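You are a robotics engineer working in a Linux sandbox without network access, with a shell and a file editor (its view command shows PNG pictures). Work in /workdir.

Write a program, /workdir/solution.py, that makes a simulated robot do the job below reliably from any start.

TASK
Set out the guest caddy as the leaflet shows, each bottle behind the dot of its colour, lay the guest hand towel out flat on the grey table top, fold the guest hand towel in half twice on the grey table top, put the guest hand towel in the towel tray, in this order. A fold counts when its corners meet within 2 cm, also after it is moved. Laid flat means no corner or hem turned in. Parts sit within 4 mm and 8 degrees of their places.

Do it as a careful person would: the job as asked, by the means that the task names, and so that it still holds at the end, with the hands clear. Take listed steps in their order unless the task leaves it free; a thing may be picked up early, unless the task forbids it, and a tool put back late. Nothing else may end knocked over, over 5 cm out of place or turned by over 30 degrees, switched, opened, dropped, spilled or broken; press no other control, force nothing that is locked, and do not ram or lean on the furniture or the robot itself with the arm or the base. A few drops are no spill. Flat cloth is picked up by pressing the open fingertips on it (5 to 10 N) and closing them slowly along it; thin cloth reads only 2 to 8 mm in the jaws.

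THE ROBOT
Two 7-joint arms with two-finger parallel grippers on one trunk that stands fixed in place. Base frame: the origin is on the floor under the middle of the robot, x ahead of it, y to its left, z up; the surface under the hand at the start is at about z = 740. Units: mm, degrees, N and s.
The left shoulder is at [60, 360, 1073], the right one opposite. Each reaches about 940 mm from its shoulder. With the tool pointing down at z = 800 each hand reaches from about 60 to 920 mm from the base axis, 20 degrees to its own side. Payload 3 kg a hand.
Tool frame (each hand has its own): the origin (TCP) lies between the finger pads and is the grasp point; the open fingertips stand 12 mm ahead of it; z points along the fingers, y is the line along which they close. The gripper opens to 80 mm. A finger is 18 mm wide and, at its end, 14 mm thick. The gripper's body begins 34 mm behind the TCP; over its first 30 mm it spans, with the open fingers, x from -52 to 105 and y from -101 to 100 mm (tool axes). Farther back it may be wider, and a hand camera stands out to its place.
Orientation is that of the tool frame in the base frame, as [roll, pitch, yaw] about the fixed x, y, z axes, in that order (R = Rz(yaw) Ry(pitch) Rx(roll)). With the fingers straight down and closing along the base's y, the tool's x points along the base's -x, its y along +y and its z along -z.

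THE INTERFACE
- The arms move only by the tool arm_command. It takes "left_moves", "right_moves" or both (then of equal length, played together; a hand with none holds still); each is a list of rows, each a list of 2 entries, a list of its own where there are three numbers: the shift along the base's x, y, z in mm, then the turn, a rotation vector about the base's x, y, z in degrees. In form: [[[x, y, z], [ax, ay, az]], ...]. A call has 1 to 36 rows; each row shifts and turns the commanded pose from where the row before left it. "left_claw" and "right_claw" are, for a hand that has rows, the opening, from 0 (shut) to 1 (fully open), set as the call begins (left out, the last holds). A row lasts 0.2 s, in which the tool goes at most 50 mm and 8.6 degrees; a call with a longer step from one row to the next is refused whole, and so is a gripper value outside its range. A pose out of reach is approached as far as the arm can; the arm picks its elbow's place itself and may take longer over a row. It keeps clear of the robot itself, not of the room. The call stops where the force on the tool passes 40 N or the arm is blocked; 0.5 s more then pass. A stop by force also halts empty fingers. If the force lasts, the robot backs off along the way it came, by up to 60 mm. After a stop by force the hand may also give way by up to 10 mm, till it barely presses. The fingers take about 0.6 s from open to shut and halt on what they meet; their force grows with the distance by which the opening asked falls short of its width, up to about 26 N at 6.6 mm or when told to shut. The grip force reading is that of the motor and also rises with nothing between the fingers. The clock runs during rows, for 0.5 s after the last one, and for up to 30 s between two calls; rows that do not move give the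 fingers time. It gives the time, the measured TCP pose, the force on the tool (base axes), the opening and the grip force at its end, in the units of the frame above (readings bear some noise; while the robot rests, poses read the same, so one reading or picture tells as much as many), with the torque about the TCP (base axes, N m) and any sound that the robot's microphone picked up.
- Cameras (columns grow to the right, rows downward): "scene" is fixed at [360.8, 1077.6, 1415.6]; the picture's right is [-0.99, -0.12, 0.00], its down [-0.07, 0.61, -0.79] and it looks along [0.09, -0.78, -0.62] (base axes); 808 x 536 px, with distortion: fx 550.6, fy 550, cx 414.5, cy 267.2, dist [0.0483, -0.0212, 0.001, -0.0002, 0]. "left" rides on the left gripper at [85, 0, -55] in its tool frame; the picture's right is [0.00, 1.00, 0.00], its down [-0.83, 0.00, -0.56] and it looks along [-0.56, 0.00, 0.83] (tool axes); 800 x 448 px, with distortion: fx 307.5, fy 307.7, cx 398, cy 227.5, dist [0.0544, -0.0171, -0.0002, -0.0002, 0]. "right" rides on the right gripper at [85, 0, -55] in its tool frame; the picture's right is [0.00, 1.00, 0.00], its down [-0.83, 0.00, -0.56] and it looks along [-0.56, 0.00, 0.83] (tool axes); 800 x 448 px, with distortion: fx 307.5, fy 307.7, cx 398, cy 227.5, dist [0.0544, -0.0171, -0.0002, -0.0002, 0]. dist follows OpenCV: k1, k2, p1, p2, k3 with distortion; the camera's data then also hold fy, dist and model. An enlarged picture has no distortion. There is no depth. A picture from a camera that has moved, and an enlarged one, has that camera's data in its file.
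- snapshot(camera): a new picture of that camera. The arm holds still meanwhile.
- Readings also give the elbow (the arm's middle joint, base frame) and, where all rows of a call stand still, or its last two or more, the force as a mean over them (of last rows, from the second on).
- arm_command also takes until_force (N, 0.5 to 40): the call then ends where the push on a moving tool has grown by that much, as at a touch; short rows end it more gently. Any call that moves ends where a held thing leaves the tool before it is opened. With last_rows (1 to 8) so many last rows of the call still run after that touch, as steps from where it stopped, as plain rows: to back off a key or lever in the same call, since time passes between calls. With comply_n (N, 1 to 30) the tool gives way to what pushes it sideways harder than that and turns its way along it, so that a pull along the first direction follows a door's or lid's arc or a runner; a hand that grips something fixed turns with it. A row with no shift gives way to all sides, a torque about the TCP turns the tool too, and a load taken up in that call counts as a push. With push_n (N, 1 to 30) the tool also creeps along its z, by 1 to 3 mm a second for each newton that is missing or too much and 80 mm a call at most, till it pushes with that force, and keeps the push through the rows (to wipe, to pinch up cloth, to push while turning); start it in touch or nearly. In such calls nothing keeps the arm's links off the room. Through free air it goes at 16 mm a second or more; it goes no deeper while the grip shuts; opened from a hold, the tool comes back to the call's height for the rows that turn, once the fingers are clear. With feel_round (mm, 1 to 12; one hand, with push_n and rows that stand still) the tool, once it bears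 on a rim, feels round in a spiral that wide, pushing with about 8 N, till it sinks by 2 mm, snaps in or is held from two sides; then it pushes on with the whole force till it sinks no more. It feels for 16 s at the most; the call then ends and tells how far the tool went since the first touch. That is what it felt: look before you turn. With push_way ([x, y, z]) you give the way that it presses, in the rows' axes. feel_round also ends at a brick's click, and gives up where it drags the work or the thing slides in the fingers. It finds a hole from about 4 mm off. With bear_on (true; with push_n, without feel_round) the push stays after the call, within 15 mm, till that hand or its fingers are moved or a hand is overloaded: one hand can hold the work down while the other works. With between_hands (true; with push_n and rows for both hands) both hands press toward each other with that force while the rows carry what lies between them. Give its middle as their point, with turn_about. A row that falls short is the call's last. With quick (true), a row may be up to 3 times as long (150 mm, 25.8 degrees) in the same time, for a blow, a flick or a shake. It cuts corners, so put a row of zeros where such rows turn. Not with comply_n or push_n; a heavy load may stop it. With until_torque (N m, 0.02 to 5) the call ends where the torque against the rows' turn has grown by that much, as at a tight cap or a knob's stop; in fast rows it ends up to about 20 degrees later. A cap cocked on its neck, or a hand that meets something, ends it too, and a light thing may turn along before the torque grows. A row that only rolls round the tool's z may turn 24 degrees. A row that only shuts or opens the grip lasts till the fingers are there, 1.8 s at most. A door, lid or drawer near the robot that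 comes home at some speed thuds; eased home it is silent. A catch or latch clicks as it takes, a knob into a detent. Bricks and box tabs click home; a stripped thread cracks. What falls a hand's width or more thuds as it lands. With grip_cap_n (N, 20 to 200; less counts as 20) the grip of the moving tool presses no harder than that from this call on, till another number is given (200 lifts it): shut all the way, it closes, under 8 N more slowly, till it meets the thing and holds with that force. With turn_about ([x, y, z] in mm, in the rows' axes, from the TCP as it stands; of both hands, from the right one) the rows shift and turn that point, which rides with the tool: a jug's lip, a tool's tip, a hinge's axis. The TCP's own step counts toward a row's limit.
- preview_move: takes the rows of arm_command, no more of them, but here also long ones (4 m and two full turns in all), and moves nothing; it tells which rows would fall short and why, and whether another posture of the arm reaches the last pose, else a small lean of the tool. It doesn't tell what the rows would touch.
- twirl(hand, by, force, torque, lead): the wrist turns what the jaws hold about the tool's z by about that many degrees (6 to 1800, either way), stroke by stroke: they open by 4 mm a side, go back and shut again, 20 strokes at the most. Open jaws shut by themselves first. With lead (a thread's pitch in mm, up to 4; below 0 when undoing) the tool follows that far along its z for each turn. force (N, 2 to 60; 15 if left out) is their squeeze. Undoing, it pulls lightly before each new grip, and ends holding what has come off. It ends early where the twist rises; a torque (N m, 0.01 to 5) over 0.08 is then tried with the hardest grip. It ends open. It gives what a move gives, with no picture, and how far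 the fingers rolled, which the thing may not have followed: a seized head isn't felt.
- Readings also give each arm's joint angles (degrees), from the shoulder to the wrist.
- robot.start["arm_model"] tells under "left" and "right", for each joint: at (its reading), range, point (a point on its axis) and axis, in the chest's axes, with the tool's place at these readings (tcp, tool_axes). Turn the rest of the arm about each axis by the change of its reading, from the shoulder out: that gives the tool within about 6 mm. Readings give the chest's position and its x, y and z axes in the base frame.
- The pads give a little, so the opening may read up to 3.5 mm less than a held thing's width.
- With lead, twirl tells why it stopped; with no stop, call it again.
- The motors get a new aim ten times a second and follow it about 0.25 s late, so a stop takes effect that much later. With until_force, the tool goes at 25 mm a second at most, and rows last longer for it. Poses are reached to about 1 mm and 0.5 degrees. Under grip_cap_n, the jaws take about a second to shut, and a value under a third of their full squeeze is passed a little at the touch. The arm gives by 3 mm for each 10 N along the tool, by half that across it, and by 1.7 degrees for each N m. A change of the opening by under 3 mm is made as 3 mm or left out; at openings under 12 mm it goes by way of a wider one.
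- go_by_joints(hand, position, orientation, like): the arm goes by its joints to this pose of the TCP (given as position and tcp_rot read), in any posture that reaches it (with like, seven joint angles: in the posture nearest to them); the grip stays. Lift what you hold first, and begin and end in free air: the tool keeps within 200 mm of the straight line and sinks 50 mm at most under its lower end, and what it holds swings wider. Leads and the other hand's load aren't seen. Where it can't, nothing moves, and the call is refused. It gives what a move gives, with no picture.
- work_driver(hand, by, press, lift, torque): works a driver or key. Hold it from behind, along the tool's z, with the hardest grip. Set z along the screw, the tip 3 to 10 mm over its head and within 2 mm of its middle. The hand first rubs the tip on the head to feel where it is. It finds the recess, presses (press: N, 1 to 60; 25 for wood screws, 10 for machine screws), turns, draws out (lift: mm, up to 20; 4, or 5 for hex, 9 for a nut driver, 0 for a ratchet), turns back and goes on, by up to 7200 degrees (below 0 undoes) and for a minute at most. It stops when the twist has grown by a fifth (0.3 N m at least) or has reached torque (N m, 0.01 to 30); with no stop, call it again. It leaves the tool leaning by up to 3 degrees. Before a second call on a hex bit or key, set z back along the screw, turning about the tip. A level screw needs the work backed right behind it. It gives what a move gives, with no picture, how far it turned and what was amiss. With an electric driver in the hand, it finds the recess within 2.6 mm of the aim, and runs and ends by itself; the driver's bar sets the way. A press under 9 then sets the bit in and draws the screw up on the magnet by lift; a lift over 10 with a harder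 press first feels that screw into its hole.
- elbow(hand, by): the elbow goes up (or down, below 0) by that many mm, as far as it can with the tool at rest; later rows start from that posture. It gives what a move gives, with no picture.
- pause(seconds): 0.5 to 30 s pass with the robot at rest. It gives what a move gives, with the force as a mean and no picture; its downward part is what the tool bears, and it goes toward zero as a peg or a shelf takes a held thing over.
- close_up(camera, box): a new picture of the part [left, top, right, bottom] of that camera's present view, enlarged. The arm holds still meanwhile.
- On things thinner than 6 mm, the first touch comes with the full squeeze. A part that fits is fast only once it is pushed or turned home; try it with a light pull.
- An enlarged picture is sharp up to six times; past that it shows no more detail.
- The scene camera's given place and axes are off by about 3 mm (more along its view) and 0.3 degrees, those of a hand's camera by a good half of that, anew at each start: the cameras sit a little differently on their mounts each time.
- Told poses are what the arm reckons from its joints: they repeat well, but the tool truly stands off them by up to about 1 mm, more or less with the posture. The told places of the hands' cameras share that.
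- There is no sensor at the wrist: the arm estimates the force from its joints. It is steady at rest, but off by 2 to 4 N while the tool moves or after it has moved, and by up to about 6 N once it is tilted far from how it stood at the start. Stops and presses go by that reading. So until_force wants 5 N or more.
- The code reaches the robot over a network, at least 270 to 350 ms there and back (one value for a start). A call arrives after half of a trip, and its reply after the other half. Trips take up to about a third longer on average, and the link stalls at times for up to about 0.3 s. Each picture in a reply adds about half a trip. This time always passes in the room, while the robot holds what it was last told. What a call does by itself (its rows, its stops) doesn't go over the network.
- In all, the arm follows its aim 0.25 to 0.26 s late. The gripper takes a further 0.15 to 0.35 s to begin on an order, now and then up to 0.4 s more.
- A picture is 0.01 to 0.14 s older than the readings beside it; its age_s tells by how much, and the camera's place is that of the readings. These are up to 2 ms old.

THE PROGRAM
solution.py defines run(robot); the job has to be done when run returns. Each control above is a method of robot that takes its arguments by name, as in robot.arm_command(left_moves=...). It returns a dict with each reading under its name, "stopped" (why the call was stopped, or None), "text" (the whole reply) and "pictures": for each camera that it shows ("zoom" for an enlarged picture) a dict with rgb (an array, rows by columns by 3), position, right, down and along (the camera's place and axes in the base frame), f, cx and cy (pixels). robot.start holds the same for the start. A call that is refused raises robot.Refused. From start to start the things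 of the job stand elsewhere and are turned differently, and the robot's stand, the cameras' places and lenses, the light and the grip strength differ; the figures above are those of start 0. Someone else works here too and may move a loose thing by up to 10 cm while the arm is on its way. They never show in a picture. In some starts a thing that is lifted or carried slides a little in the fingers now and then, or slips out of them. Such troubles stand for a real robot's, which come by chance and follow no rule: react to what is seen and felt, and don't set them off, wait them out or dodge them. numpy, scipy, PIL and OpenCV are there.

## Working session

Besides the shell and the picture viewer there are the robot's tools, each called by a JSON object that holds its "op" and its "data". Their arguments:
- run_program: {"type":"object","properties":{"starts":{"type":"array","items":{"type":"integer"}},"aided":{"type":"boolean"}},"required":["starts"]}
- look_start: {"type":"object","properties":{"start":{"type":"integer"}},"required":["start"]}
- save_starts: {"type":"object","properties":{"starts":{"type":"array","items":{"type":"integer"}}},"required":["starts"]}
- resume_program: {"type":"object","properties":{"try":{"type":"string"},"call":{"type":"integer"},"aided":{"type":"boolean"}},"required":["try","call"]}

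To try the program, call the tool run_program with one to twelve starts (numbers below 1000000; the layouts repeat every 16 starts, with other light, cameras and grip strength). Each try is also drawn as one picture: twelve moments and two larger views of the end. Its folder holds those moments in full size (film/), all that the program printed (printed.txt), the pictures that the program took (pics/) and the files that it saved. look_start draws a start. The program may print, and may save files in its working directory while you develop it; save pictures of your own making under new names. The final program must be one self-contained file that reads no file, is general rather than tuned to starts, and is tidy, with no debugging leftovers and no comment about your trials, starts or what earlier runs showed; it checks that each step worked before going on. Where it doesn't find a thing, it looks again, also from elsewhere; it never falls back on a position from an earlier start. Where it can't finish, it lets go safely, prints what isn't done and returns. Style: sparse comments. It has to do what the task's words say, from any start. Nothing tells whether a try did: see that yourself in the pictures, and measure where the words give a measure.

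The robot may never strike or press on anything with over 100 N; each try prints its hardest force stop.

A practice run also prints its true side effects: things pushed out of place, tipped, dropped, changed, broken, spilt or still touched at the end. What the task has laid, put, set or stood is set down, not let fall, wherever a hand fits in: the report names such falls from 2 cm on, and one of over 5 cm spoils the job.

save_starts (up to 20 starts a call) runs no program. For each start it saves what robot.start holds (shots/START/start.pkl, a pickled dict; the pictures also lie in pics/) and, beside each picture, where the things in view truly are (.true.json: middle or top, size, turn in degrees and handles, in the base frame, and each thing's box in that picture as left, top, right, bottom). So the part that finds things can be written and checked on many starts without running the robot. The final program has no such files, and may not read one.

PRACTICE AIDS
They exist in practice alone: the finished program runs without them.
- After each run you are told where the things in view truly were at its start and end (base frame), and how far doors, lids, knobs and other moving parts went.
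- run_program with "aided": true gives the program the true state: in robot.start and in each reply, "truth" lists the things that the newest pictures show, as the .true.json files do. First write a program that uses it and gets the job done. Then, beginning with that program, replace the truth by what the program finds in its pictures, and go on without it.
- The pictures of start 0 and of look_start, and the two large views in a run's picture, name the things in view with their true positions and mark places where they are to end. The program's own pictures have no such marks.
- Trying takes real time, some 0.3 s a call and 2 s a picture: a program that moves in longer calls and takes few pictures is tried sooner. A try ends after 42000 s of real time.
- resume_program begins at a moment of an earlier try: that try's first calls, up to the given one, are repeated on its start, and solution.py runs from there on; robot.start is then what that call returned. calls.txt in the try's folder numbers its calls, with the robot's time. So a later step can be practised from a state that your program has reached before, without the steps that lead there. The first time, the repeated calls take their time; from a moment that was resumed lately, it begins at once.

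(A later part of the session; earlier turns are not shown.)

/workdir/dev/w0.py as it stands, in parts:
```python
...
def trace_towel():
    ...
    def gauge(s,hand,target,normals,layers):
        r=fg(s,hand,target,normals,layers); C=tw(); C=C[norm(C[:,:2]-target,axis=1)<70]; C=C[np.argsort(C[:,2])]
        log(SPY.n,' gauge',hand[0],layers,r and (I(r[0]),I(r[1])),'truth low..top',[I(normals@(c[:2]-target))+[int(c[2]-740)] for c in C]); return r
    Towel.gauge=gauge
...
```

{"op": "run_program", "data": {"starts": [176,161,178,179,182,183,185,186,187,188,190,191], "aided": true}}

```text
start 176: the program ran to its end; ended at 290 s after 142 calls; force stops 0; side effects: none; picture: runs/040_start176/film.png
truly, at the start (base frame, mm): guest shampoo bottle middle [392.0, -57.0, 786.0], turned -105.0 degrees; guest conditioner bottle middle [401.0, -124.0, 786.0], turned -81.0 degrees; guest lotion bottle middle [530.0, 4.0, 786.0], turned 49.0 degrees; guest beaker middle [419.0, -332.0, 783.0], turned 76.0 degrees; guest soap dish middle [416.0, -207.0, 748.0], turned -90.0 degrees; guest soap middle [389.0, 15.0, 751.0], turned -128.0 degrees; guest toothbrush middle [327.0, -206.0, 761.0], turned -6.0 degrees; guest hand towel middle [465.0, 258.0, 761.0], its own corners [[486.0, 194.0, 743.0], [562.0, 260.0, 743.0], [552.0, 345.0, 743.0], [307.0, 329.0, 744.0]], 29% lying open; grey table top top [638.0, 200.0, 740.0], turned -90.0 degrees; towel tray top [495.0, 592.0, 746.0], turned -86.0 degrees; toothbrush rest middle [331.0, -182.0, 749.0], turned -96.0 degrees; towel tray middle [495.0, 592.0, 757.0], turned -86.0 degrees; guest caddy middle [592.0, -160.0, 757.0], turned -90.0 degrees
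truly, at the end (base frame, mm): guest shampoo bottle middle [392.0, -57.0, 786.0], turned -105.0 degrees; guest lotion bottle middle [530.0, 4.0, 786.0], turned 49.0 degrees; guest beaker middle [419.0, -332.0, 783.0], turned 76.0 degrees; guest soap dish middle [416.0, -207.0, 748.0], turned -90.0 degrees; guest soap middle [389.0, 15.0, 751.0], turned -128.0 degrees; guest toothbrush middle [327.0, -206.0, 761.0], turned -6.0 degrees; guest hand towel middle [494.0, 586.0, 760.0], its own corners [[575.0, 650.0, 770.0], [593.0, 649.0, 749.0], [594.0, 654.0, 754.0], [593.0, 661.0, 763.0]], 27% lying open; grey table top top [638.0, 200.0, 740.0], turned -90.0 degrees; towel tray top [495.0, 592.0, 746.0], turned -86.0 degrees; towel tray middle [495.0, 592.0, 757.0], turned -86.0 degrees

start 161: the program ran to its end; ended at 249 s after 110 calls; force stops 0; side effects: none; picture: runs/040_start161/film.png
truly, at the start (base frame, mm): guest shampoo bottle middle [536.0, -304.0, 786.0], turned -77.0 degrees; guest conditioner bottle middle [527.0, -399.0, 786.0], turned -119.0 degrees; guest lotion bottle middle [709.0, -120.0, 786.0], turned 60.0 degrees; guest beaker middle [669.0, -528.0, 783.0], turned -93.0 degrees; guest soap dish middle [504.0, -160.0, 748.0], turned -106.0 degrees; guest soap middle [586.0, -470.0, 751.0], turned -98.0 degrees; guest toothbrush middle [471.0, -354.0, 761.0], turned 4.0 degrees; guest hand towel middle [665.0, 56.0, 762.0], its own corners [[708.0, -6.0, 743.0], [769.0, 61.0, 743.0], [714.0, 187.0, 743.0], [489.0, 79.0, 751.0]], 32% lying open; grey table top top [738.0, 0.0, 740.0], turned -90.0 degrees; towel tray top [702.0, 367.0, 746.0], turned -100.0 degrees; guest caddy middle [692.0, -360.0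, 757.0], turned -90.0 degrees; toothbrush rest middle [470.0, -330.0, 749.0], turned -86.0 degrees; caddy leaflet middle [922.0, -384.0, 873.0], turned -86.0 degrees; towel tray middle [702.0, 367.0, 757.0], turned -100.0 degrees
truly, at the end (base frame, mm): guest shampoo bottle middle [536.0, -304.0, 786.0], turned -77.0 degrees; guest conditioner bottle middle [527.0, -399.0, 786.0], turned -119.0 degrees; guest lotion bottle middle [709.0, -120.0, 786.0], turned 60.0 degrees; guest beaker middle [669.0, -528.0, 783.0], turned -93.0 degrees; guest soap dish middle [504.0, -160.0, 748.0], turned -106.0 degrees; guest soap middle [586.0, -470.0, 751.0], turned -98.0 degrees; guest toothbrush middle [471.0, -354.0, 761.0], turned 4.0 degrees; guest hand towel middle [698.0, 357.0, 758.0], its own corners [[785.0, 411.0, 774.0], [810.0, 399.0, 749.0], [800.0, 416.0, 753.0], [816.0, 407.0, 751.0]], 27% lying open; towel tray top [702.0, 367.0, 746.0], turned -100.0 degrees; towel tray middle [702.0, 367.0, 757.0], turned -100.0 degrees

start 178: the program ran to its end; ended at 250 s after 114 calls; force stops 0; side effects: none; picture: runs/040_start178/film.png
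truly, at the start (base frame, mm): guest shampoo bottle middle [456.0, -272.0, 786.0], turned -75.0 degrees; guest conditioner bottle middle [504.0, -356.0, 786.0], turned -73.0 degrees; guest lotion bottle middle [627.0, -190.0, 786.0], turned 150.0 degrees; guest beaker middle [405.0, -535.0, 783.0], turned -145.0 degrees; guest soap dish middle [499.0, -126.0, 748.0], turned 168.0 degrees; guest soap middle [523.0, -475.0, 751.0], turned 98.0 degrees; guest toothbrush middle [399.0, -397.0, 761.0], turned 2.0 degrees; guest hand towel middle [534.0, -11.0, 763.0], its own corners [[572.0, -74.0, 743.0], [634.0, 3.0, 743.0], [595.0, 107.0, 743.0], [361.0, 25.0, 748.0]], 31% lying open; grey table top top [688.0, 0.0, 740.0], turned -90.0 degrees; towel tray top [577.0, 376.0, 746.0], turned -85.0 degrees; guest caddy middle [642.0, -360.0, 757.0], turned -90.0 degrees; toothbrush rest middle [400.0, -373.0, 749.0], turned -88.0 degrees; caddy leaflet middle [857.0, -412.0, 873.0], turned -87.0 degrees; towel tray middle [577.0, 376.0, 757.0], turned -85.0 degrees
truly, at the end (base frame, mm): guest shampoo bottle middle [456.0, -272.0, 786.0], turned -75.0 degrees; guest conditioner bottle middle [504.0, -356.0, 786.0], turned -73.0 degrees; guest lotion bottle middle [627.0, -190.0, 786.0], turned 150.0 degrees; guest beaker middle [405.0, -535.0, 783.0], turned -145.0 degrees; guest soap dish middle [499.0, -126.0, 748.0], turned 168.0 degrees; guest soap middle [523.0, -475.0, 751.0], turned 98.0 degrees; guest toothbrush middle [399.0, -397.0, 761.0], turned 2.0 degrees; guest hand towel middle [584.0, 375.0, 758.0], its own corners [[680.0, 440.0, 769.0], [669.0, 450.0, 749.0], [667.0, 459.0, 755.0], [685.0, 446.0, 757.0]], 26% lying open; grey table top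 top [688.0, 0.0, 740.0], turned -90.0 degrees; towel tray top [577.0, 385.0, 746.0], turned -86.0 degrees; towel tray middle [577.0, 385.0, 757.0], turned -86.0 degrees

start 179: the program ran to its end; ended at 261 s after 114 calls; force stops 0; side effects: none; picture: runs/040_start179/film.png
truly, at the start (base frame, mm): guest shampoo bottle middle [403.0, -168.0, 786.0], turned -92.0 degrees; guest conditioner bottle middle [491.0, -310.0, 786.0], turned -75.0 degrees; guest lotion bottle middle [489.0, -104.0, 786.0], turned 80.0 degrees; guest beaker middle [482.0, -374.0, 783.0], turned 179.0 degrees; guest soap dish middle [374.0, -439.0, 748.0], turned 0.0 degrees; guest soap middle [457.0, -239.0, 751.0], turned -39.0 degrees; guest toothbrush middle [331.0, -274.0, 761.0], turned -35.0 degrees; guest hand towel middle [467.0, 102.0, 761.0], its own corners [[466.0, 32.0, 743.0], [560.0, 66.0, 743.0], [583.0, 159.0, 743.0], [339.0, 221.0, 748.0]], 30% lying open; grey table top top [638.0, 100.0, 740.0], turned -90.0 degrees; guest caddy middle [592.0, -260.0, 757.0], turned -90.0 degrees; toothbrush rest middle [345.0, -255.0, 749.0], turned -125.0 degrees; caddy leaflet middle [802.0, -173.0, 873.0], turned -92.0 degrees; towel tray middle [488.0, 505.0, 757.0], turned -81.0 degrees
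truly, at the end (base frame, mm): guest shampoo bottle middle [403.0, -168.0, 786.0], turned -92.0 degrees; guest conditioner bottle middle [491.0, -310.0, 786.0], turned -75.0 degrees; guest lotion bottle middle [489.0, -104.0, 786.0], turned 80.0 degrees; guest beaker middle [482.0, -374.0, 783.0], turned 179.0 degrees; guest soap dish middle [374.0, -439.0, 748.0], turned 0.0 degrees; guest soap middle [457.0, -239.0, 751.0], turned -39.0 degrees; guest toothbrush middle [331.0, -274.0, 761.0], turned -35.0 degrees; guest hand towel middle [491.0, 498.0, 758.0], its own corners [[574.0, 574.0, 749.0], [591.0, 562.0, 766.0], [591.0, 579.0, 757.0], [575.0, 581.0, 754.0]], 27% lying open; towel tray middle [488.0, 505.0, 757.0], turned -81.0 degrees

start 182: the program ran to its end; ended at 250 s after 114 calls; force stops 0; side effects: none; picture: runs/040_start182/film.png
truly, at the start (base frame, mm): guest shampoo bottle middle [527.0, -347.0, 786.0], turned -116.0 degrees; guest conditioner bottle middle [572.0, -422.0, 786.0], turned -62.0 degrees; guest lotion bottle middle [544.0, -259.0, 786.0], turned -116.0 degrees; guest beaker middle [485.0, -512.0, 783.0], turned -132.0 degrees; guest soap dish middle [505.0, -194.0, 748.0], turned -174.0 degrees; guest soap middle [613.0, -581.0, 751.0], turned -149.0 degrees; guest toothbrush middle [460.0, -369.0, 761.0], turned 8.0 degrees; guest hand towel middle [559.0, 25.0, 762.0], its own corners [[569.0, -43.0, 743.0], [658.0, 7.0, 743.0], [660.0, 98.0, 743.0], [413.0, 118.0, 752.0]], 30% lying open; grey table top top [738.0, 0.0, 740.0], turned -90.0 degrees; towel tray top [644.0, 352.0, 746.0], turned -68.0 degrees; toothbrush rest middle [458.0, -345.0, 749.0], turned -82.0 degrees; guest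 caddy middle [692.0, -360.0, 757.0], turned -90.0 degrees; towel tray middle [644.0, 352.0, 757.0], turned -68.0 degrees
truly, at the end (base frame, mm): guest shampoo bottle middle [527.0, -347.0, 786.0], turned -116.0 degrees; guest conditioner bottle middle [572.0, -422.0, 786.0], turned -62.0 degrees; guest lotion bottle middle [544.0, -259.0, 786.0], turned -116.0 degrees; guest beaker middle [485.0, -512.0, 783.0], turned -132.0 degrees; guest soap dish middle [505.0, -194.0, 748.0], turned -174.0 degrees; guest soap middle [613.0, -581.0, 751.0], turned -149.0 degrees; guest toothbrush middle [460.0, -369.0, 761.0], turned 8.0 degrees; guest hand towel middle [650.0, 353.0, 760.0], its own corners [[727.0, 436.0, 749.0], [707.0, 451.0, 763.0], [729.0, 460.0, 752.0], [720.0, 447.0, 752.0]], 27% lying open; towel tray top [645.0, 364.0, 746.0], turned -71.0 degrees; towel tray middle [645.0, 364.0, 757.0], turned -71.0 degrees

start 183: the program ran to its end; ended at 260 s after 113 calls; force stops 0; side effects: none; picture: runs/040_start183/film.png
truly, at the start (base frame, mm): guest shampoo bottle middle [518.0, -238.0, 786.0], turned -74.0 degrees; guest conditioner bottle middle [457.0, -206.0, 786.0], turned -107.0 degrees; guest lotion bottle middle [632.0, -84.0, 786.0], turned -81.0 degrees; guest beaker middle [518.0, -423.0, 783.0], turned -135.0 degrees; guest soap dish middle [443.0, -83.0, 748.0], turned -19.0 degrees; guest soap middle [459.0, -317.0, 751.0], turned -97.0 degrees; guest toothbrush middle [390.0, -254.0, 761.0], turned 3.0 degrees; guest hand towel middle [560.0, 168.0, 761.0], its own corners [[583.0, 101.0, 743.0], [658.0, 166.0, 743.0], [643.0, 267.0, 743.0], [399.0, 240.0, 750.0]], 31% lying open; grey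 table top top [688.0, 100.0, 740.0], turned -90.0 degrees; towel tray top [634.0, 421.0, 746.0], turned -79.0 degrees; towel tray middle [634.0, 421.0, 757.0], turned -79.0 degrees; guest caddy middle [642.0, -260.0, 757.0], turned -90.0 degrees; toothbrush rest middle [390.0, -230.0, 749.0], turned -87.0 degrees; caddy leaflet middle [878.0, -207.0, 873.0], turned -90.0 degrees
truly, at the end (base frame, mm): guest shampoo bottle middle [518.0, -238.0, 786.0], turned -74.0 degrees; guest conditioner bottle middle [457.0, -206.0, 786.0], turned -107.0 degrees; guest lotion bottle middle [632.0, -84.0, 786.0], turned -81.0 degrees; guest beaker middle [518.0, -423.0, 783.0], turned -135.0 degrees; guest soap dish middle [443.0, -83.0, 748.0], turned -19.0 degrees; guest soap middle [459.0, -317.0, 751.0], turned -97.0 degrees; guest toothbrush middle [390.0, -254.0, 761.0], turned 3.0 degrees; guest hand towel middle [644.0, 423.0, 757.0], its own corners [[726.0, 482.0, 775.0], [743.0, 489.0, 749.0], [742.0, 499.0, 754.0], [740.0, 504.0, 765.0]], 26% lying open; towel tray top [637.0, 439.0, 746.0], turned -83.0 degrees; towel tray middle [637.0, 439.0, 757.0], turned -83.0 degrees

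start 185: the program ran to its end; ended at 244 s after 111 calls; force stops 0; side effects: none; picture: runs/040_start185/film.png
truly, at the start (base frame, mm): guest shampoo bottle middle [537.0, -326.0, 786.0], turned -88.0 degrees; guest conditioner bottle middle [518.0, -406.0, 786.0], turned -104.0 degrees; guest lotion bottle middle [649.0, -196.0, 786.0], turned -76.0 degrees; guest beaker middle [404.0, -519.0, 783.0], turned -141.0 degrees; guest soap dish middle [461.0, -320.0, 748.0], turned -79.0 degrees; guest soap middle [451.0, -432.0, 751.0], turned -84.0 degrees; guest toothbrush middle [380.0, -381.0, 761.0], turned -10.0 degrees; guest hand towel middle [541.0, -5.0, 762.0], its own corners [[577.0, -67.0, 743.0], [646.0, 13.0, 743.0], [619.0, 90.0, 743.0], [368.0, 38.0, 750.0]], 31% lying open; grey table top top [688.0, 0.0, 740.0], turned -90.0 degrees; towel tray top [629.0, 373.0, 746.0], turned -69.0 degrees; toothbrush rest middle [385.0, -357.0, 749.0], turned -100.0 degrees; guest caddy middle [642.0, -360.0, 757.0], turned -90.0 degrees; towel tray middle [629.0, 373.0, 757.0], turned -69.0 degrees; caddy leaflet middle [885.0, -298.0, 873.0], turned -94.0 degrees
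truly, at the end (base frame, mm): guest shampoo bottle middle [537.0, -326.0, 786.0], turned -88.0 degrees; guest conditioner bottle middle [518.0, -406.0, 786.0], turned -104.0 degrees; guest lotion bottle middle [649.0, -196.0, 786.0], turned -76.0 degrees; guest beaker middle [404.0, -519.0, 783.0], turned -141.0 degrees; guest soap dish middle [461.0, -320.0, 748.0], turned -79.0 degrees; guest soap middle [451.0, -432.0, 751.0], turned -84.0 degrees; guest toothbrush middle [380.0, -381.0, 761.0], turned -10.0 degrees; guest hand towel middle [640.0, 363.0, 759.0], its own corners [[693.0, 455.0, 770.0], [710.0, 453.0, 749.0], [707.0, 463.0, 753.0], [705.0, 474.0, 759.0]], 27% lying open; grey table top top [688.0, 0.0, 740.0], turned -90.0 degrees; towel tray top [629.0, 373.0, 746.0], turned -69.0 degrees; towel tray middle [629.0, 373.0, 757.0], turned -69.0 degrees

start 186: the program ran to its end; ended at 243 s after 111 calls; force stops 0; side effects: none; picture: runs/040_start186/film.png
truly, at the start (base frame, mm): guest shampoo bottle middle [525.0, -312.0, 786.0], turned -56.0 degrees; guest conditioner bottle middle [574.0, -410.0, 786.0], turned -112.0 degrees; guest lotion bottle middle [462.0, -221.0, 786.0], turned 67.0 degrees; guest beaker middle [473.0, -513.0, 783.0], turned -128.0 degrees; guest soap dish middle [558.0, -151.0, 748.0], turned 177.0 degrees; guest soap middle [648.0, -562.0, 751.0], turned -40.0 degrees; guest toothbrush middle [443.0, -365.0, 761.0], turned -14.0 degrees; guest hand towel middle [576.0, -14.0, 762.0], its own corners [[592.0, -81.0, 743.0], [677.0, -26.0, 743.0], [666.0, 76.0, 743.0], [423.0, 66.0, 747.0]], 29% lying open; grey table top top [738.0, 0.0, 740.0], turned -90.0 degrees; towel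 tray top [710.0, 375.0, 746.0], turned -68.0 degrees; toothbrush rest middle [450.0, -342.0, 749.0], turned -104.0 degrees; towel tray middle [710.0, 375.0, 757.0], turned -68.0 degrees; guest caddy middle [692.0, -360.0, 757.0], turned -90.0 degrees
truly, at the end (base frame, mm): guest shampoo bottle middle [525.0, -312.0, 786.0], turned -56.0 degrees; guest conditioner bottle middle [574.0, -410.0, 786.0], turned -112.0 degrees; guest lotion bottle middle [462.0, -221.0, 786.0], turned 67.0 degrees; guest beaker middle [473.0, -513.0, 783.0], turned -128.0 degrees; guest soap dish middle [558.0, -151.0, 748.0], turned 177.0 degrees; guest soap middle [648.0, -562.0, 751.0], turned -40.0 degrees; guest toothbrush middle [443.0, -365.0, 761.0], turned -14.0 degrees; guest hand towel middle [719.0, 384.0, 758.0], its own corners [[803.0, 466.0, 768.0], [798.0, 473.0, 749.0], [797.0, 472.0, 755.0], [788.0, 484.0, 761.0]], 27% lying open; grey table top top [738.0, 0.0, 740.0], turned -90.0 degrees; towel tray top [712.0, 392.0, 746.0], turned -71.0 degrees; towel tray middle [712.0, 392.0, 757.0], turned -71.0 degrees

start 187: the program ran to its end; ended at 247 s after 111 calls; force stops 0; side effects: none; picture: runs/040_start187/film.png
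truly, at the start (base frame, mm): guest shampoo bottle middle [463.0, -386.0, 786.0], turned -68.0 degrees; guest conditioner bottle middle [537.0, -498.0, 786.0], turned 90.0 degrees; guest lotion bottle middle [633.0, -244.0, 786.0], turned -102.0 degrees; guest beaker middle [435.0, -598.0, 783.0], turned -54.0 degrees; guest soap dish middle [478.0, -240.0, 748.0], turned -113.0 degrees; guest soap middle [613.0, -631.0, 751.0], turned 162.0 degrees; guest toothbrush middle [398.0, -417.0, 761.0], turned -5.0 degrees; guest hand towel middle [600.0, -21.0, 762.0], its own corners [[631.0, -82.0, 743.0], [697.0, -12.0, 743.0], [682.0, 71.0, 743.0], [441.0, 39.0, 752.0]], 29% lying open; grey table top top [688.0, -50.0, 740.0], turned -90.0 degrees; towel tray top [575.0, 299.0, 746.0], turned -113.0 degrees; toothbrush rest middle [401.0, -393.0, 749.0], turned -95.0 degrees; towel tray middle [575.0, 299.0, 757.0], turned -113.0 degrees; guest caddy middle [642.0, -410.0, 757.0], turned -90.0 degrees
truly, at the end (base frame, mm): guest shampoo bottle middle [463.0, -386.0, 786.0], turned -68.0 degrees; guest conditioner bottle middle [537.0, -498.0, 786.0], turned 90.0 degrees; guest lotion bottle middle [633.0, -244.0, 786.0], turned -102.0 degrees; guest beaker middle [435.0, -598.0, 783.0], turned -54.0 degrees; guest soap dish middle [478.0, -240.0, 748.0], turned -113.0 degrees; guest soap middle [613.0, -631.0, 751.0], turned 162.0 degrees; guest toothbrush middle [398.0, -417.0, 761.0], turned -5.0 degrees; guest hand towel middle [579.0, 289.0, 759.0], its own corners [[691.0, 300.0, 768.0], [697.0, 301.0, 749.0], [699.0, 298.0, 754.0], [699.0, 315.0, 754.0]], 27% lying open; towel tray top [575.0, 299.0, 746.0], turned -113.0 degrees; towel tray middle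 [575.0, 299.0, 757.0], turned -113.0 degrees; toothbrush rest middle [401.0, -393.0, 749.0], turned -95.0 degrees

start 188: the program ran to its end; ended at 266 s after 115 calls; force stops 0; side effects: none; picture: runs/040_start188/film.png
truly, at the start (base frame, mm): guest shampoo bottle middle [420.0, -263.0, 786.0], turned 42.0 degrees; guest conditioner bottle middle [478.0, -254.0, 786.0], turned -104.0 degrees; guest lotion bottle middle [579.0, -95.0, 786.0], turned -59.0 degrees; guest beaker middle [452.0, -366.0, 783.0], turned 167.0 degrees; guest soap dish middle [427.0, -493.0, 748.0], turned 138.0 degrees; guest soap middle [363.0, -28.0, 751.0], turned 155.0 degrees; guest toothbrush middle [329.0, -253.0, 761.0], turned -23.0 degrees; guest hand towel middle [524.0, 149.0, 762.0], its own corners [[556.0, 87.0, 743.0], [619.0, 161.0, 743.0], [591.0, 258.0, 743.0], [350.0, 191.0, 750.0]], 31% lying open; grey table top top [638.0, 100.0, 740.0], turned -90.0 degrees; towel tray top [583.0, 476.0, 746.0], turned -76.0 degrees; guest caddy middle [592.0, -260.0, 757.0], turned -90.0 degrees; towel tray middle [583.0, 476.0, 757.0], turned -76.0 degrees; caddy leaflet middle [795.0, -218.0, 873.0], turned -83.0 degrees; toothbrush rest middle [339.0, -231.0, 749.0], turned -113.0 degrees
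truly, at the end (base frame, mm): guest shampoo bottle middle [420.0, -263.0, 786.0], turned 42.0 degrees; guest conditioner bottle middle [478.0, -254.0, 786.0], turned -104.0 degrees; guest beaker middle [452.0, -366.0, 783.0], turned 167.0 degrees; guest soap dish middle [427.0, -493.0, 748.0], turned 138.0 degrees; guest soap middle [363.0, -28.0, 751.0], turned 155.0 degrees; guest toothbrush middle [329.0, -253.0, 761.0], turned -23.0 degrees; guest hand towel middle [590.0, 465.0, 757.0], its own corners [[682.0, 538.0, 770.0], [659.0, 553.0, 749.0], [661.0, 557.0, 754.0], [676.0, 563.0, 753.0]], 28% lying open; towel tray top [583.0, 476.0, 746.0], turned -76.0 degrees; towel tray middle [583.0, 476.0, 757.0], turned -76.0 degrees

start 190: the program ran to its end; ended at 266 s after 122 calls; force stops 0; side effects: none; picture: runs/040_start190/film.png
truly, at the start (base frame, mm): guest shampoo bottle middle [348.0, -99.0, 786.0], turned -17.0 degrees; guest conditioner bottle middle [383.0, -300.0, 786.0], turned -146.0 degrees; guest lotion bottle middle [438.0, -33.0, 786.0], turned 175.0 degrees; guest beaker middle [306.0, -399.0, 783.0], turned -75.0 degrees; guest soap dish middle [352.0, -14.0, 748.0], turned -147.0 degrees; guest soap middle [342.0, -167.0, 751.0], turned 94.0 degrees; guest toothbrush middle [287.0, -214.0, 761.0], turned 0.0 degrees; guest hand towel middle [445.0, 213.0, 761.0], its own corners [[448.0, 146.0, 743.0], [541.0, 188.0, 743.0], [555.0, 268.0, 743.0], [309.0, 320.0, 748.0]], 30% lying open; grey table top top [588.0, 150.0, 740.0], turned -90.0 degrees; towel tray top [449.0, 557.0, 746.0], turned -61.0 degrees; toothbrush rest middle [288.0, -190.0, 749.0], turned -90.0 degrees; guest caddy middle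 [542.0, -210.0, 757.0], turned -90.0 degrees; towel tray middle [449.0, 557.0, 757.0], turned -61.0 degrees; caddy leaflet middle [765.0, -162.0, 873.0], turned -89.0 degrees
truly, at the end (base frame, mm): guest shampoo bottle middle [348.0, -99.0, 786.0], turned -17.0 degrees; guest conditioner bottle middle [383.0, -300.0, 786.0], turned -146.0 degrees; guest lotion bottle middle [438.0, -33.0, 786.0], turned 175.0 degrees; guest beaker middle [306.0, -399.0, 783.0], turned -75.0 degrees; guest soap dish middle [352.0, -14.0, 748.0], turned -147.0 degrees; guest toothbrush middle [287.0, -214.0, 761.0], turned 0.0 degrees; guest hand towel middle [448.0, 551.0, 758.0], its own corners [[513.0, 646.0, 749.0], [507.0, 644.0, 772.0], [499.0, 663.0, 760.0], [508.0, 659.0, 755.0]], 28% lying open; grey table top top [588.0, 150.0, 740.0], turned -90.0 degrees; towel tray top [449.0, 557.0, 746.0], turned -61.0 degrees; towel tray middle [449.0, 557.0, 757.0], turned -61.0 degrees

start 191: the program ran to its end; ended at 168 s after 62 calls; force stops 0; side effects: none; picture: runs/040_start191/film.png
truly, at the start (base frame, mm): guest shampoo bottle middle [452.0, -221.0, 786.0], turned -100.0 degrees; guest conditioner bottle middle [542.0, -414.0, 786.0], turned 167.0 degrees; guest lotion bottle middle [504.0, -252.0, 786.0], turned -80.0 degrees; guest beaker middle [584.0, -557.0, 783.0], turned -105.0 degrees; guest soap dish middle [418.0, -100.0, 748.0], turned -96.0 degrees; guest soap middle [491.0, -342.0, 751.0], turned 104.0 degrees; guest toothbrush middle [386.0, -341.0, 761.0], turned -22.0 degrees; guest hand towel middle [552.0, 33.0, 762.0], its own corners [[577.0, -32.0, 743.0], [651.0, 31.0, 743.0], [640.0, 127.0, 743.0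], [397.0, 107.0, 745.0]], 28% lying open; grey table top top [688.0, 50.0, 740.0], turned -90.0 degrees; towel tray top [603.0, 386.0, 746.0], turned -61.0 degrees; guest caddy middle [642.0, -310.0, 757.0], turned -90.0 degrees; toothbrush rest middle [396.0, -319.0, 749.0], turned -112.0 degrees; towel tray middle [603.0, 386.0, 757.0], turned -61.0 degrees; caddy leaflet middle [860.0, -284.0, 873.0], turned -100.0 degrees
truly, at the end (base frame, mm): guest shampoo bottle middle [452.0, -221.0, 786.0], turned -100.0 degrees; guest conditioner bottle middle [542.0, -414.0, 786.0], turned 167.0 degrees; guest lotion bottle middle [504.0, -252.0, 786.0], turned -80.0 degrees; guest beaker middle [584.0, -557.0, 783.0], turned -105.0 degrees; guest soap middle [491.0, -342.0, 751.0], turned 104.0 degrees; guest toothbrush middle [386.0, -341.0, 761.0], turned -22.0 degrees; guest hand towel middle [566.0, -18.0, 744.0], its own corners [[774.0, -156.0, 743.0], [766.0, 136.0, 743.0], [356.0, 119.0, 743.0], [366.0, -163.0, 757.0]], 99% lying open; grey table top top [688.0, 50.0, 740.0], turned -90.0 degrees; towel tray top [603.0, 386.0, 746.0], turned -61.0 degrees; guest caddy middle [642.0, -310.0, 757.0], turned -90.0 degrees; towel tray middle [603.0, 386.0, 757.0], turned -61.0 degrees
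```

```bash
cd /workdir; for d in runs/040_start*; do echo "== $d $(grep P1 $d/log.txt)"; grep -E "ERR|L2/2|L4/4|INSP|gauge . 2|lost|CRASH|SHORT|put_down|held" $d/log.txt | grep -v "ERR2" | sed 's/pitch.*//; s/truth low..top//' | cut -c1-150; done
```

```text
== runs/040_start161 P1 12 0
   held [[43, -1, 25], [32, 278, 21], [-7, 295, 3]] 300
51  gauge l 2 ([-6, 12], [0, 11])  [[0, -2, 3], [-8, 10, 4]]
52  gauge r 2 ([9, -19], [6, 0])  [[0, 0, 3], [11, -24, 23]]
52 118.2 ERR1 1 [-8, 12, 1] [10, 24, 20] 21.5
67 155.4 pinch -> True  L2/2 d56 gap[8.8, 4.8] [([8.0, 2.0], 4), ([10.6, 4.8], 4)] 
   held [[-8, 13, 4], [3, -33, 59], [-9, -42, 29]] 55
85 194.2 INSP table [21, 7] [[-7, 13, 6], [5, 14, 7], [-14, 10, 29]] 19 [207, 153, 209, 144] low [11, 17] [-3, -2]
100 222.0 pinch -> True  L4/4 d66 gap[16.9] [([15.1, 1.8], 8)] 
110 248.0 INSP tray [32, 8] [[-13, 15, 13], [5, 9, 11], [-27, 8, 34]] 31 [209, 150, 202, 152]
== runs/040_start176 P1 10 0
   held [[39, -10, 22], [46, 275, 21], [10, 295, 6]] 306
58  gauge l 2 ([-5, 6], [2, 7])  [[-1, -2, 3], [-11, 7, 5]]
59  gauge r 2 ([-9, -12], [0, 0])  [[-2, -1, 5], [-4, -16, 20]]
59 137.5 ERR1 1 [-10, 10, 2] [-2, 15, 15] 12.4
76 177.4 pinch -> True  L2/2 d56 gap[6.9, 10.4] [([7.9, 2.1], 6), ([11.1, 4.8], 5)] 
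   held [[-8, 10, 7], [-9, -49, 62], [-9, -44, 29]] 59
  SHORT 85 189.3 right hand out of reach, approached as far as the arm can row 6 (row 6: the arm is stretched; short by 6.0 mm and 0.0 degrees)
  SHORT 86 190.8 right hand out of reach, approached as far as the arm can row 3 (row 3: joint 4 at its end (1 is at the shoulder); short by 13.0 mm a
  SHORT 88 193.0 right hand out of reach, approached as far as the arm can row 1 (row 1: joint 4 at its end (1 is at the shoulder); short by 37.0 mm a
  SHORT 90 195.7 right hand out of reach, approached as far as the arm can row 1 (row 1: joint 4 at its end (1 is at the shoulder); short by 11.0 mm a
  SHORT 94 205.0 right hand out of reach, approached as far as the arm can row 1 (row 1: joint 4 at its end (1 is at the shoulder); short by 37.0 mm a
  SHORT 96 207.4 right hand out of reach, approached as far as the arm can row 2 (row 2: the arm would meet the other arm; short by 26.0 mm and 0.0 de
  SHORT 100 211.2 right hand out of reach, approached as far as the arm can row 1 (row 1: joint 4 at its end (1 is at the shoulder); short by 37.0 mm 
  SHORT 102 213.4 right hand out of reach, approached as far as the arm can row 1 (row 1: the arm would meet the other arm; short by 34.0 mm and 0.0 d
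  SHORT 106 217.5 right hand out of reach, approached as far as the arm can row 1 (row 1: joint 4 at its end (1 is at the shoulder); short by 37.0 mm 
  SHORT 108 219.6 right hand out of reach, approached as far as the arm can row 1 (row 1: the arm would meet the other arm; short by 31.0 mm and 0.0 d
  SHORT 112 224.5 right hand out of reach, approached as far as the arm can row 1 (row 1: joint 4 at its end (1 is at the shoulder); short by 37.0 mm 
  SHORT 114 226.6 right hand out of reach, approached as far as the arm can row 1 (row 1: the arm would meet the other arm; short by 32.0 mm and 0.0 d
  SHORT 118 233.3 right hand out of reach, approached as far as the arm can row 3 (row 3: joint 4 at its end (1 is at the shoulder); short by 25.0 mm 
122 244.3 INSP table [7, 20] [[-8, 11, 7], [-7, 17, 18], [-7, 0, 26]] 18 [213, 161, 204, 139] low [-1, 14] [0, 3]
  STOP 135 271.4 stopped in row 3 (left hand): the held thing left the tool; the commanded pose is now the measured one
137 274.5 pinch -> True  L4/4 d66 gap[16.2] [([15.9, 2.7], 8)] 
CRASH Traceback (most recent call last):
== runs/040_start178 P1 10 4
   held [[46, -4, 25], [27, 275, 18], [-12, 290, 3]] 300
52  gauge l 2 ([-37, 7], [9, 8])  [[11, -5, 3], [-6, 8, 6]]
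53  gauge r 2 ([-7, -17], [0, 0])  [[0, -1, 3], [-6, -21, 23]]
53 121.5 ERR1 1 [-17, 13, 3] [-7, 20, 20] 36.6
69 160.8 pinch -> True  L2/2 d56 gap[9.0, 11.2] [([8.3, 2.3], 2), ([10.3, 4.8], 5)] 
   held [[-17, 13, 6], [-3, -45, 55], [-3, -49, 29]] 64
88 196.3 INSP table [5, 20] [[-15, 14, 7], [-7, 3, 13], [-5, -2, 28]] 21 [208, 153, 204, 145] low [-6, 18] [4, -3]
104 226.7 pinch -> True  L4/4 d66 gap[18.5] [([15.3, 2.0], 6)] 
114 249.5 INSP tray [6, 19] [[-1, 9, 15], [16, -5, 17], [10, -11, 29]] 23 [213, 153, 207, 151]
== runs/040_start179 P1 12 4
   held [[43, -5, 34], [10, 277, 19], [-22, 291, 3]] 303
54  gauge l 2 ([-9, 5], [4, 5])  [[4, -3, 3], [-7, 5, 12]]
55  gauge r 2 ([5, -18], [5, 0])  [[-2, -2, 3], [5, -17, 11]]
55 130.4 ERR1 1 [-12, 7, 9] [6, 15, 8] 18.7
70 166.5 pinch -> True  L2/2 d56 gap[7.8, 7.0] [([8.8, 2.6], 4), ([10.7, 4.6], 2)] 
   held [[-13, 7, 12], [7, -52, 63], [-1, -50, 28]] 62
89 211.1 INSP table [7, 17] [[-13, 7, 8], [0, 9, 14], [-3, -6, 28]] 16 [208, 155, 208, 150] low [-2, 13] [4, -3]
104 238.0 pinch -> True  L4/4 d66 gap[20.6] [([15.4, 2.4], 6)] 
114 260.6 INSP tray [3, 19] [[2, 7, 14], [18, 2, 17], [15, -14, 26]] 25 [209, 154, 212, 153]
== runs/040_start182 P1 10 0
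   held [[40, -5, 20], [43, 279, 17], [2, 287, 3]] 294
57  gauge l 2 ([-9, 11], [1, 12])  [[-3, -3, 4], [-12, 8, 18]]
58  gauge r 2 ([19, -23], [9, 0])  [[-1, -4, 3], [20, -25, 11]]
58 125.0 ERR1 1 [-9, 11, 14] [21, 20, 8] 30.8
72 157.2 pinch -> True  L2/2 d56 gap[7.6, 6.7] [([7.7, 1.5], 2), ([10.3, 4.6], 7)] 
   held [[-10, 10, 19], [5, -42, 61], [-31, -42, 34]] 56
89 199.8 INSP table [26, 11] [[-7, 13, 8], [1, 27, 12], [-26, 17, 22]] 31 [206, 157, 202, 154] low [10, 29] [-8, 2]
104 227.0 pinch -> True  L4/4 d66 gap[16.0] [([14.7, 1.6], 4)] 
114 249.2 INSP tray [24, 4] [[-3, 13, 12], [10, 22, 12], [-14, 21, 23]] 25 [209, 155, 206, 150]
== runs/040_start183 P1 12 0
   held [[44, -1, 19], [33, 275, 29], [-13, 288, 3]] 295
54  gauge l 2 ([-6, 5], [0, 9])  [[-2, 8, 3], [-4, 14, 15]]
55  gauge r 2 ([13, -19], [16, -4])  [[6, -7, 3], [21, -24, 17]]
55 133.8 ERR1 1 [-2, 6, 12] [15, 18, 14] 23.8
72 174.6 pinch -> True  L2/2 d56 gap[6.5, 6.0] [([8.6, 2.8], 3), ([11.2, 5.2], 4)] 
   held [[-1, 6, 8], [4, -51, 62], [-16, -46, 29]] 57
88 207.8 INSP table [21, 20] [[-1, 6, 8], [1, 15, 19], [-18, -3, 30]] 26 [204, 160, 205, 144] low [5, 12] [-3, 5]
103 235.0 pinch -> True  L4/4 d66 gap[18.5] [([15.1, 2.0], 5)] 
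113 258.9 INSP tray [17, 22] [[0, 10, 14], [-1, 15, 25], [-18, -5, 35]] 26 [207, 156, 208, 144]
== runs/040_start185 P1 10 4
   held [[42, -8, 23], [44, 278, 19], [7, 293, 3]] 303
51  gauge l 2 ([2, 1], [3, 2])  [[2, -3, 3], [2, 3, 8]]
52  gauge r 2 ([-8, -9], [2, 0])  [[-1, 0, 3], [-3, -7, 19]]
52 118.2 ERR1 1 [0, 6, 5] [-2, 7, 16] 9.3
66 149.9 pinch -> True  L2/2 d56 gap[9.0, 10.6] [([8.3, 2.2], 7), ([10.8, 4.8], 0)] 
   held [[0, 6, 8], [-4, -51, 66], [-2, -46, 29]] 57
86 191.3 INSP table [5, 23] [[1, 6, 8], [0, 17, 17], [-3, -6, 33]] 23 [208, 159, 207, 148] low [-4, 12] [6, 6]
101 220.2 pinch -> True  L4/4 d66 gap[15.6] [([15.2, 2.1], 6)] 
111 243.4 INSP tray [18, 16] [[1, 10, 13], [3, 21, 19], [-15, 8, 30]] 22 [208, 154, 203, 152]
== runs/040_start186 P1 12 4
   held [[43, -8, 27], [46, 271, 20], [-6, 288, 3]] 300
53  gauge l 2 ([-3, 8], [1, 9])  [[-2, 5, 3], [-4, 12, 8]]
54  gauge r 2 ([-13, -12], [42, -13])  [[43, -19, 3], [33, -26, 21]]
54 117.4 ERR1 1 [-1, 7, 5] [-10, 8, 18] 14.6
68 150.5 pinch -> True  L2/2 d56 gap[8.2, 10.6] [([8.3, 2.3], 4), ([10.3, 4.9], 2)] 
   held [[-1, 6, 8], [-3, -46, 54], [1, -46, 29]] 52
87 194.4 INSP table [4, 15] [[0, 6, 8], [-9, 12, 21], [-3, -3, 32]] 16 [208, 152, 208, 147] low [-3, 14] [3, -1]
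  STOP 100 217.9 stopped in row 3 (left hand): the held thing left the tool; the commanded pose is now the measured one
102 220.8 pinch -> True  L4/4 d66 gap[15.5] [([15.7, 2.2], 7)] 
111 242.7 INSP tray [2, 21] [[-1, -1, 15], [-6, 14, 21], [2, -8, 28]] 23 [213, 155, 207, 149]
== runs/040_start187 P1 10 0
   held [[48, 1, 32], [41, 275, 20], [7, 296, 3]] 298
54  gauge l 2 ([3, -2], [7, 1])  [[4, -2, 3], [6, 0, 9]]
55  gauge r 2 ([2, -10], [3, -1])  [[0, 0, 3], [2, -10, 19]]
55 126.5 ERR1 1 [2, 2, 6] [2, 10, 16] 10.2
70 164.5 pinch -> True  L2/2 d56 gap[9.9, 9.0] [([10.5, 4.6], -1), ([7.8, 2.0], 6)] 
   held [[2, 3, 9], [-10, -43, 67], [-6, -49, 29]] 53
87 196.6 INSP table [6, 23] [[2, 3, 8], [0, 15, 12], [-4, -8, 31]] 23 [209, 157, 204, 143] low [-1, 10] [3, 5]
102 223.5 pinch -> True  L4/4 d66 gap[18.0] [([15.5, 2.1], 6)] 
111 246.4 INSP tray [8, 20] [[3, -2, 14], [-4, 14, 14], [-5, -3, 28]] 17 [209, 152, 205, 145]
== runs/040_start188 P1 12 0
   held [[45, -5, 33], [52, 274, 19], [17, 297, 3]] 303
54  gauge l 2 ([-3, 1], [3, 2])  [[2, -2, 3], [2, 4, 8]]
55  gauge r 2 ([-1, -11], [2, 3])  [[-2, 1, 3], [4, -14, 17]]
55 136.0 ERR1 1 [0, 6, 5] [7, 15, 14] 10.2
73 180.7 pinch -> True  L2/2 d56 gap[7.9, 10.2] [([8.5, 2.3], 5), ([10.4, 4.7], 6)] 
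   held [[0, 7, 7], [-3, -55, 67], [-3, -50, 30]] 62
91 216.0 INSP table [9, 26] [[0, 7, 8], [6, 13, 16], [-2, -11, 32]] 25 [206, 158, 207, 142] low [2, 12] [5, 1]
  STOP 104 241.6 stopped in row 3 (left hand): the held thing left the tool; the commanded pose is now the measured one
106 244.7 pinch -> True  L4/4 d66 gap[17.4] [([15.4, 2.4], 6)] 
115 265.7 INSP tray [2, 25] [[3, 3, 14], [19, 6, 13], [19, -20, 30]] 28 [207, 157, 213, 151]
== runs/040_start190 P1 10 4
   held [[39, -10, 39], [38, 276, 35], [13, 291, 3]] 302
60  gauge l 2 ([-2, 5], [1, 5])  [[1, -5, 3], [-1, 5, 12]]
61  gauge r 2 ([8, -12], [9, 0])  [[-6, -2, 3], [7, -13, 5]]
61 138.3 ERR1 1 [-2, 10, 9] [13, 10, 2] 15.3
78 178.6 pinch -> True  L2/2 d56 gap[6.8, 5.1] [([7.6, 1.8], 5), ([11.0, 5.0], 3)] 
   held [[-2, 9, 13], [-5, -46, 63], [-22, -41, 30]] 55
  SHORT 89 193.6 right hand out of reach, approached as far as the arm can row 6 (row 6: the arm is stretched; short by 5.0 mm and 0.0 degrees)
96 213.6 INSP table [18, 20] [[-2, 10, 9], [-5, 21, 15], [-20, 2, 30]] 24 [208, 158, 203, 145] low [-3, 14] [-1, 7]
112 243.2 pinch -> True  L4/4 d66 gap[16.2] [([15.6, 1.9], 6)] 
122 265.5 INSP tray [7, 22] [[2, 14, 15], [-4, 22, 20], [-6, 1, 32]] 22 [206, 162, 207, 152]
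== runs/040_start191 P1 12 4
40 115.3 ERR1 0 [-412, 5, 9] [-410, 17, 0] inf
51 141.9 ERR1 0 [-409, 7, 14] [-410, 17, 0] inf
62 167.5 ERR1 0 [-407, 7, 15] [-410, 17, 0] inf
```

```bash
cd /workdir; cat dev/x2.py | cut -c1-260; for d in runs/036_start* runs/037_start*; do grep -A12 -E "^P2" $d/log.txt | grep -E "P2|ridge|pinched|touched|hang|ERR2|lost" | cut -c1-200 | sed "s|^|${d:5:3}_${d:14} |"; done
```

```text
LIMIT=260
ROLL=dict(roll=36,low=44,wipe=0,open=50)
V2={0:None,1:None,2:None,15:None,3:dict(push=10),6:dict(push=10,**ROLL),7:dict(gap=36,z=4.5),9:dict(gap=36,z=4.5,**ROLL),10:dict(gap=64,z=4.5),11:dict(gap=64,z=4.5,**ROLL),12:dict(z=3,off=6),14:dict(z=3,**ROLL)}
@guarded
def run(robot):
    trace_towel(); b=Bench(robot); b.get_bearings(); loose(b); T=Towel(b); A=b.arms; L=layout(b); V=V2.get(L); log('LAYOUT',L,V)
    T.choose_site(); s=T.sideways
    o=flat(T,3)
    if not o: return
    globals()['LIMIT']=400
    C=tw(); i=np.argsort(C[:,0]); B,F=(sorted(j,key=lambda k:-C[k,1]*s) for j in(i[:2],i[2:]))
    q=o.quad(); ends=np.array([(q[0]+q[3])/2,(q[1]+q[2])/2]); side=-left_of(unit(ends[1]-ends[0]))
    log('true middle off',I((ends[0]-C[[B[1],F[1]] if s>0 else [B[0],F[0]],:2].mean(0))),I((ends[1]-C[[B[0],F[0]] if s>0 else [B[1],F[1]],:2].mean(0))))
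    P=dict(RP,a=22,b=22,z=[2.5,1.5][L%2],gap=[50,40,60][L%3],shift=T.far-(FOLDED_LENGTH,0)-ends.mean(0),low=14); log('P1',P['z'],P['gap'])
    order=[B[0],F[0],F[1],B[1]]
    def film(tag): b.eyes.look('left'); C=tw()[order]; log('   ',tag,[I((c-C[0])*(1,s,1)) for c in C[1:]],I(C[0]))
    if not ridge_fold(T,ends,side,LENGTH,P,film): return
    o=T.look(2); C=tw()[order]; f=vec(1,s,1); log(SPY.n,SPY.t,'ERR1',I((C[1]-C[0])*f),I((C[2]-C[3])*f),o.is_rectangle(*SHAPES[1]))
    if not o.is_rectangle(*SHAPES[1]): return
    if V is None:
        T.order=order; T.square_up=lambda o,low=None:0
        if T.second_fold(o)!=2: return
    else:
        T.order=order=[order[2],order[3],order[0],order[1]]
        for k in range(2):
            q=o.quad(); ends=np.array([q[2:].mean(0),q[:2].mean(0)]); side=s*left_of(unit(ends[1]-ends[0])); log('true middle off',I(ends[1]-tw()[order[1:3],:2].mean(0)))
            if ridge_fold(T,ends,side,WIDTH,{**RP,**V},film): break
            o=T.look(2)
            if not o.is_rectangle(*SHAPES[1]): return
    o=T.look(4); T.inspect(o); log(SPY.n,SPY.t,'ERR2',*state(T))
    if SPY.t>300: return
    tray=b.tray[:2]
    if T.transfer(o,tray[:,3],[tray[:,0],-tray[:,0]]): o=T.look(4); T.inspect(o); log(SPY.n,SPY.t,'ERR3',*state(T))grep: runs/036_start146/log.txt: No such file or directory
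```

```bash
cd /workdir; for d in runs/037_start*; do echo "== $d $(grep LAYOUT $d/log.txt)"; grep -E "ridge|pinched|touched|hang|landed|ERR|lost|middle off" $d/log.txt | cut -c1-170 | awk '/ERR1/{p=1} p'; done
```

```text
== runs/037_start130 LAYOUT 2 None
66 185.7 ERR1 [50, 7, 0] [38, 2, 0] True
97 253.3 ERR2 [[44, 9, 3], [40, 41, 24], [-33, 3, 42]] 82
116 294.7 ERR3 [[161, 121, 9], [158, 161, 18], [90, 140, 29]] 226
== runs/037_start144 LAYOUT 0 None
74 205.9 ERR1 [71, 7, 2] [75, 3, 6] True
== runs/037_start145 LAYOUT 1 None
45 124.0 ERR1 [9, -2, 5] [7, -1, 6] True
75 180.2 ERR2 [[9, -3, 8], [19, 12, 14], [4, -17, 36]] 33
93 220.4 ERR3 [[6, 4, 14], [6, 18, 19], [3, -17, 38]] 35
== runs/037_start146 LAYOUT 2 None
48 133.9 ERR1 [25, -7, 1] [10, -8, 5] True
77 191.7 ERR2 [[25, -6, 3], [21, 11, 12], [11, -25, 32]] 37
95 231.9 ERR3 [[35, -8, 9], [29, 4, 16], [12, -30, 36]] 39
== runs/037_start147 LAYOUT 3 {'push': 10}
51 139.1 ERR1 [37, 1, 3] [39, -1, 0] True
true middle off [37, 2]
59 163.9 ridge [12.7, 10.1] [([7.8, 7.7], 10), ([9.0, 8.8], 10)] [[578, 166, 760, -184, -18, 1], [422, 176, 760, -4, 18, -1]]
    pinched [[-39, -1, 0], [-12, 259, 0], [24, 257, 2]] [589, 35, 743]
    hanging [[-14, 24, -13], [0, 47, -8], [13, 70, -1]] [602, 284, 769]
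75 198.2 ERR2 [[0, 41, 3], [7, 74, 3], [14, 85, 8]] 86
93 238.5 ERR3 [[103, 33, 9], [114, 68, 9], [115, 75, 14]] 137
== runs/037_start150 LAYOUT 6 {'push': 10, 'roll': 36, 'low': 44, 'wipe': 0, 'open': 50}
53 139.1 ERR1 [40, 0, 3] [38, -1, 0] True
true middle off [37, -1]
60 158.9 ridge [12.8, 9.4] [([8.5, 8.5], 10), ([9.6, 9.5], 13)] [[591, 18, 760, -181, -12, 0], [431, 21, 761, -1, 24, -1]]
    pinched [[-37, 0, 0], [-25, 261, 0], [12, 260, 2]] [608, -113, 743]
    hanging [[-19, 12, -14], [-12, 40, -11], [4, 65, -3]] [614, 141, 769]
75 196.5 ERR2 [[-15, 46, 3], [-4, 66, 3], [1, 71, 10]] 71
    if T.transfer(o,tray[:,3],[tray[:,0],-tray[:,0]]): o=T.look(4); T.inspect(o); log(SPY.n,SPY.t,'ERR3',*state(T))
== runs/037_start151 LAYOUT 7 {'gap': 36, 'z': 4.5}
50 143.3 ERR1 [10, 1, 6] [9, 3, 5] True
true middle off [11, 0]
62 175.2 ridge [7.6, 9.4] [([8.0, 8.1], 11), ([8.6, 8.6], 3)] [[495, 118, 758, -181, -12, 0], [334, 122, 759, -1, 24, -1]]
    pinched [[-9, -2, -5], [-4, 263, -5], [6, 263, 1]] [512, -14, 748]
    hanging [[-6, 11, -5], [-7, 32, -11], [3, 55, -3]] [512, 227, 766]
75 205.6 ERR2 [[-8, 32, 3], [-11, 57, 3], [-1, 65, 6]] 65
94 248.2 ERR3 [[4, 32, 9], [8, 52, 9], [13, 61, 12]] 62
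== runs/037_start153 LAYOUT 9 {'gap': 36, 'z': 4.5, 'roll': 36, 'low': 44, 'wipe': 0, 'open': 50}
48 127.4 ERR1 [11, -1, 6] [6, -2, 6] True
true middle off [10, -2]
57 150.9 ridge [2.8, 6.4] [([8.0, 8.0], 11), ([8.6, 8.6], 7)] [[501, 28, 758, -180, -12, 0], [336, 29, 759, 0, 24, 0]]
    pinched [[-6, 1, -6], [-19, 272, -6], [-9, 270, -1]] [522, -104, 749]
    hanging [[-153, -105, -21], [-91, 32, -25], [-27, 24, -24]] [524, 151, 768]
72 182.5 ERR2 [[-119, -142, 4], [-75, 14, 3], [-16, -1, 3]] 185
    if T.transfer(o,tray[:,3],[tray[:,0],-tray[:,0]]): o=T.look(4); T.inspect(o); log(SPY.n,SPY.t,'ERR3',*state(T))
== runs/037_start154 LAYOUT 10 {'gap': 64, 'z': 4.5}
54 143.8 ERR1 [78, -1, 2] [73, -5, 0] True
true middle off [72, -6]
63 169.2 ridge [6.1, 8.0] [([6.7, 6.7], 4), ([9.7, 9.4], 6)] [[633, 38, 758, -184, -12, 1], [474, 48, 759, -4, 24, -2]]
    pinched [[-73, -1, 0], [-57, 254, 0], [20, 249, 2]] [645, -85, 743]
    hanging [[-41, 12, -18], [-28, 21, -15], [20, 33, -7]] [645, 168, 775]
77 202.3 ERR2 [[-9, 125, 3], [-16, 142, 3], [50, 139, 8]] 148
    if T.transfer(o,tray[:,3],[tray[:,0],-tray[:,0]]): o=T.look(4); T.inspect(o); log(SPY.n,SPY.t,'ERR3',*state(T))
== runs/037_start155 LAYOUT 11 {'gap': 64, 'z': 4.5, 'roll': 36, 'low': 44, 'wipe': 0, 'open': 50}
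50 132.9 ERR1 [9, 0, 6] [8, -1, 6] True
true middle off [11, -2]
59 158.3 ridge [10.3, 10.4] [([8.0, 8.1], 9), ([9.6, 9.5], 9)] [[511, -19, 758, -180, -12, 0], [344, -19, 759, 0, 24, 0]]
    pinched [[-13, -14, -8], [-17, 236, -8], [-8, 235, -2]] [538, -127, 751]
    hanging [[-16, 8, -15], [-18, 21, -19], [-11, 35, -6]] [535, 121, 775]
74 197.1 ERR2 [[-15, 34, 4], [-15, 45, 9], [-4, 37, 16]] 47
93 237.9 ERR3 [[-2, 30, 11], [0, 37, 16], [14, 29, 20]] 37
== runs/037_start156 LAYOUT 12 {'z': 3, 'off': 6}
51 142.6 ERR1 [7, -2, 6] [8, 1, 5] True
true middle off [10, 0]
69 176.1 ridge [4.8, 9.6] [([10.0, 9.9], 16), ([8.7, 8.7], 12)] [[553, 178, 758, -183, -24, 1], [386, 187, 757, -3, 18, -1]]
    pinched [[-8, 0, -6], [2, 256, -6], [8, 254, 0]] [567, 47, 749]
    hanging [[-105, -66, -19], [-71, 25, -21], [-10, 63, -5]] [574, 290, 764]
83 207.8 ERR2 [[-108, -64, 3], [-67, 24, 2], [-8, 78, 3]] 174
101 247.9 ERR3 [[-74, 20, 9], [-99, 103, 37], [0, 62, 9]] 143
== runs/037_start158 LAYOUT 14 {'z': 3, 'roll': 36, 'low': 44, 'wipe': 0, 'open': 50}
56 150.0 ERR1 [5, 1, 6] [34, -1, 2] True
true middle off [21, -3]
69 179.1 ridge [9.4, 10.0] [([8.9, 8.8], 12), ([9.1, 9.1], 8)] [[607, 235, 757, -178, -18, -1], [442, 230, 758, 2, 24, 1]]
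    pinched [[-3, 2, -6], [-11, 253, -3], [-5, 253, 3]] [631, 109, 749]
    hanging [[-13, 27, -12], [-10, 44, -7], [-2, 50, -3]] [622, 366, 770]
83 217.9 ERR2 [[-8, 33, 3], [-11, 56, 7], [-2, 56, 14]] 57
101 257.1 ERR3 [[-2, 28, 9], [4, 48, 12], [10, 48, 18]] 49
```

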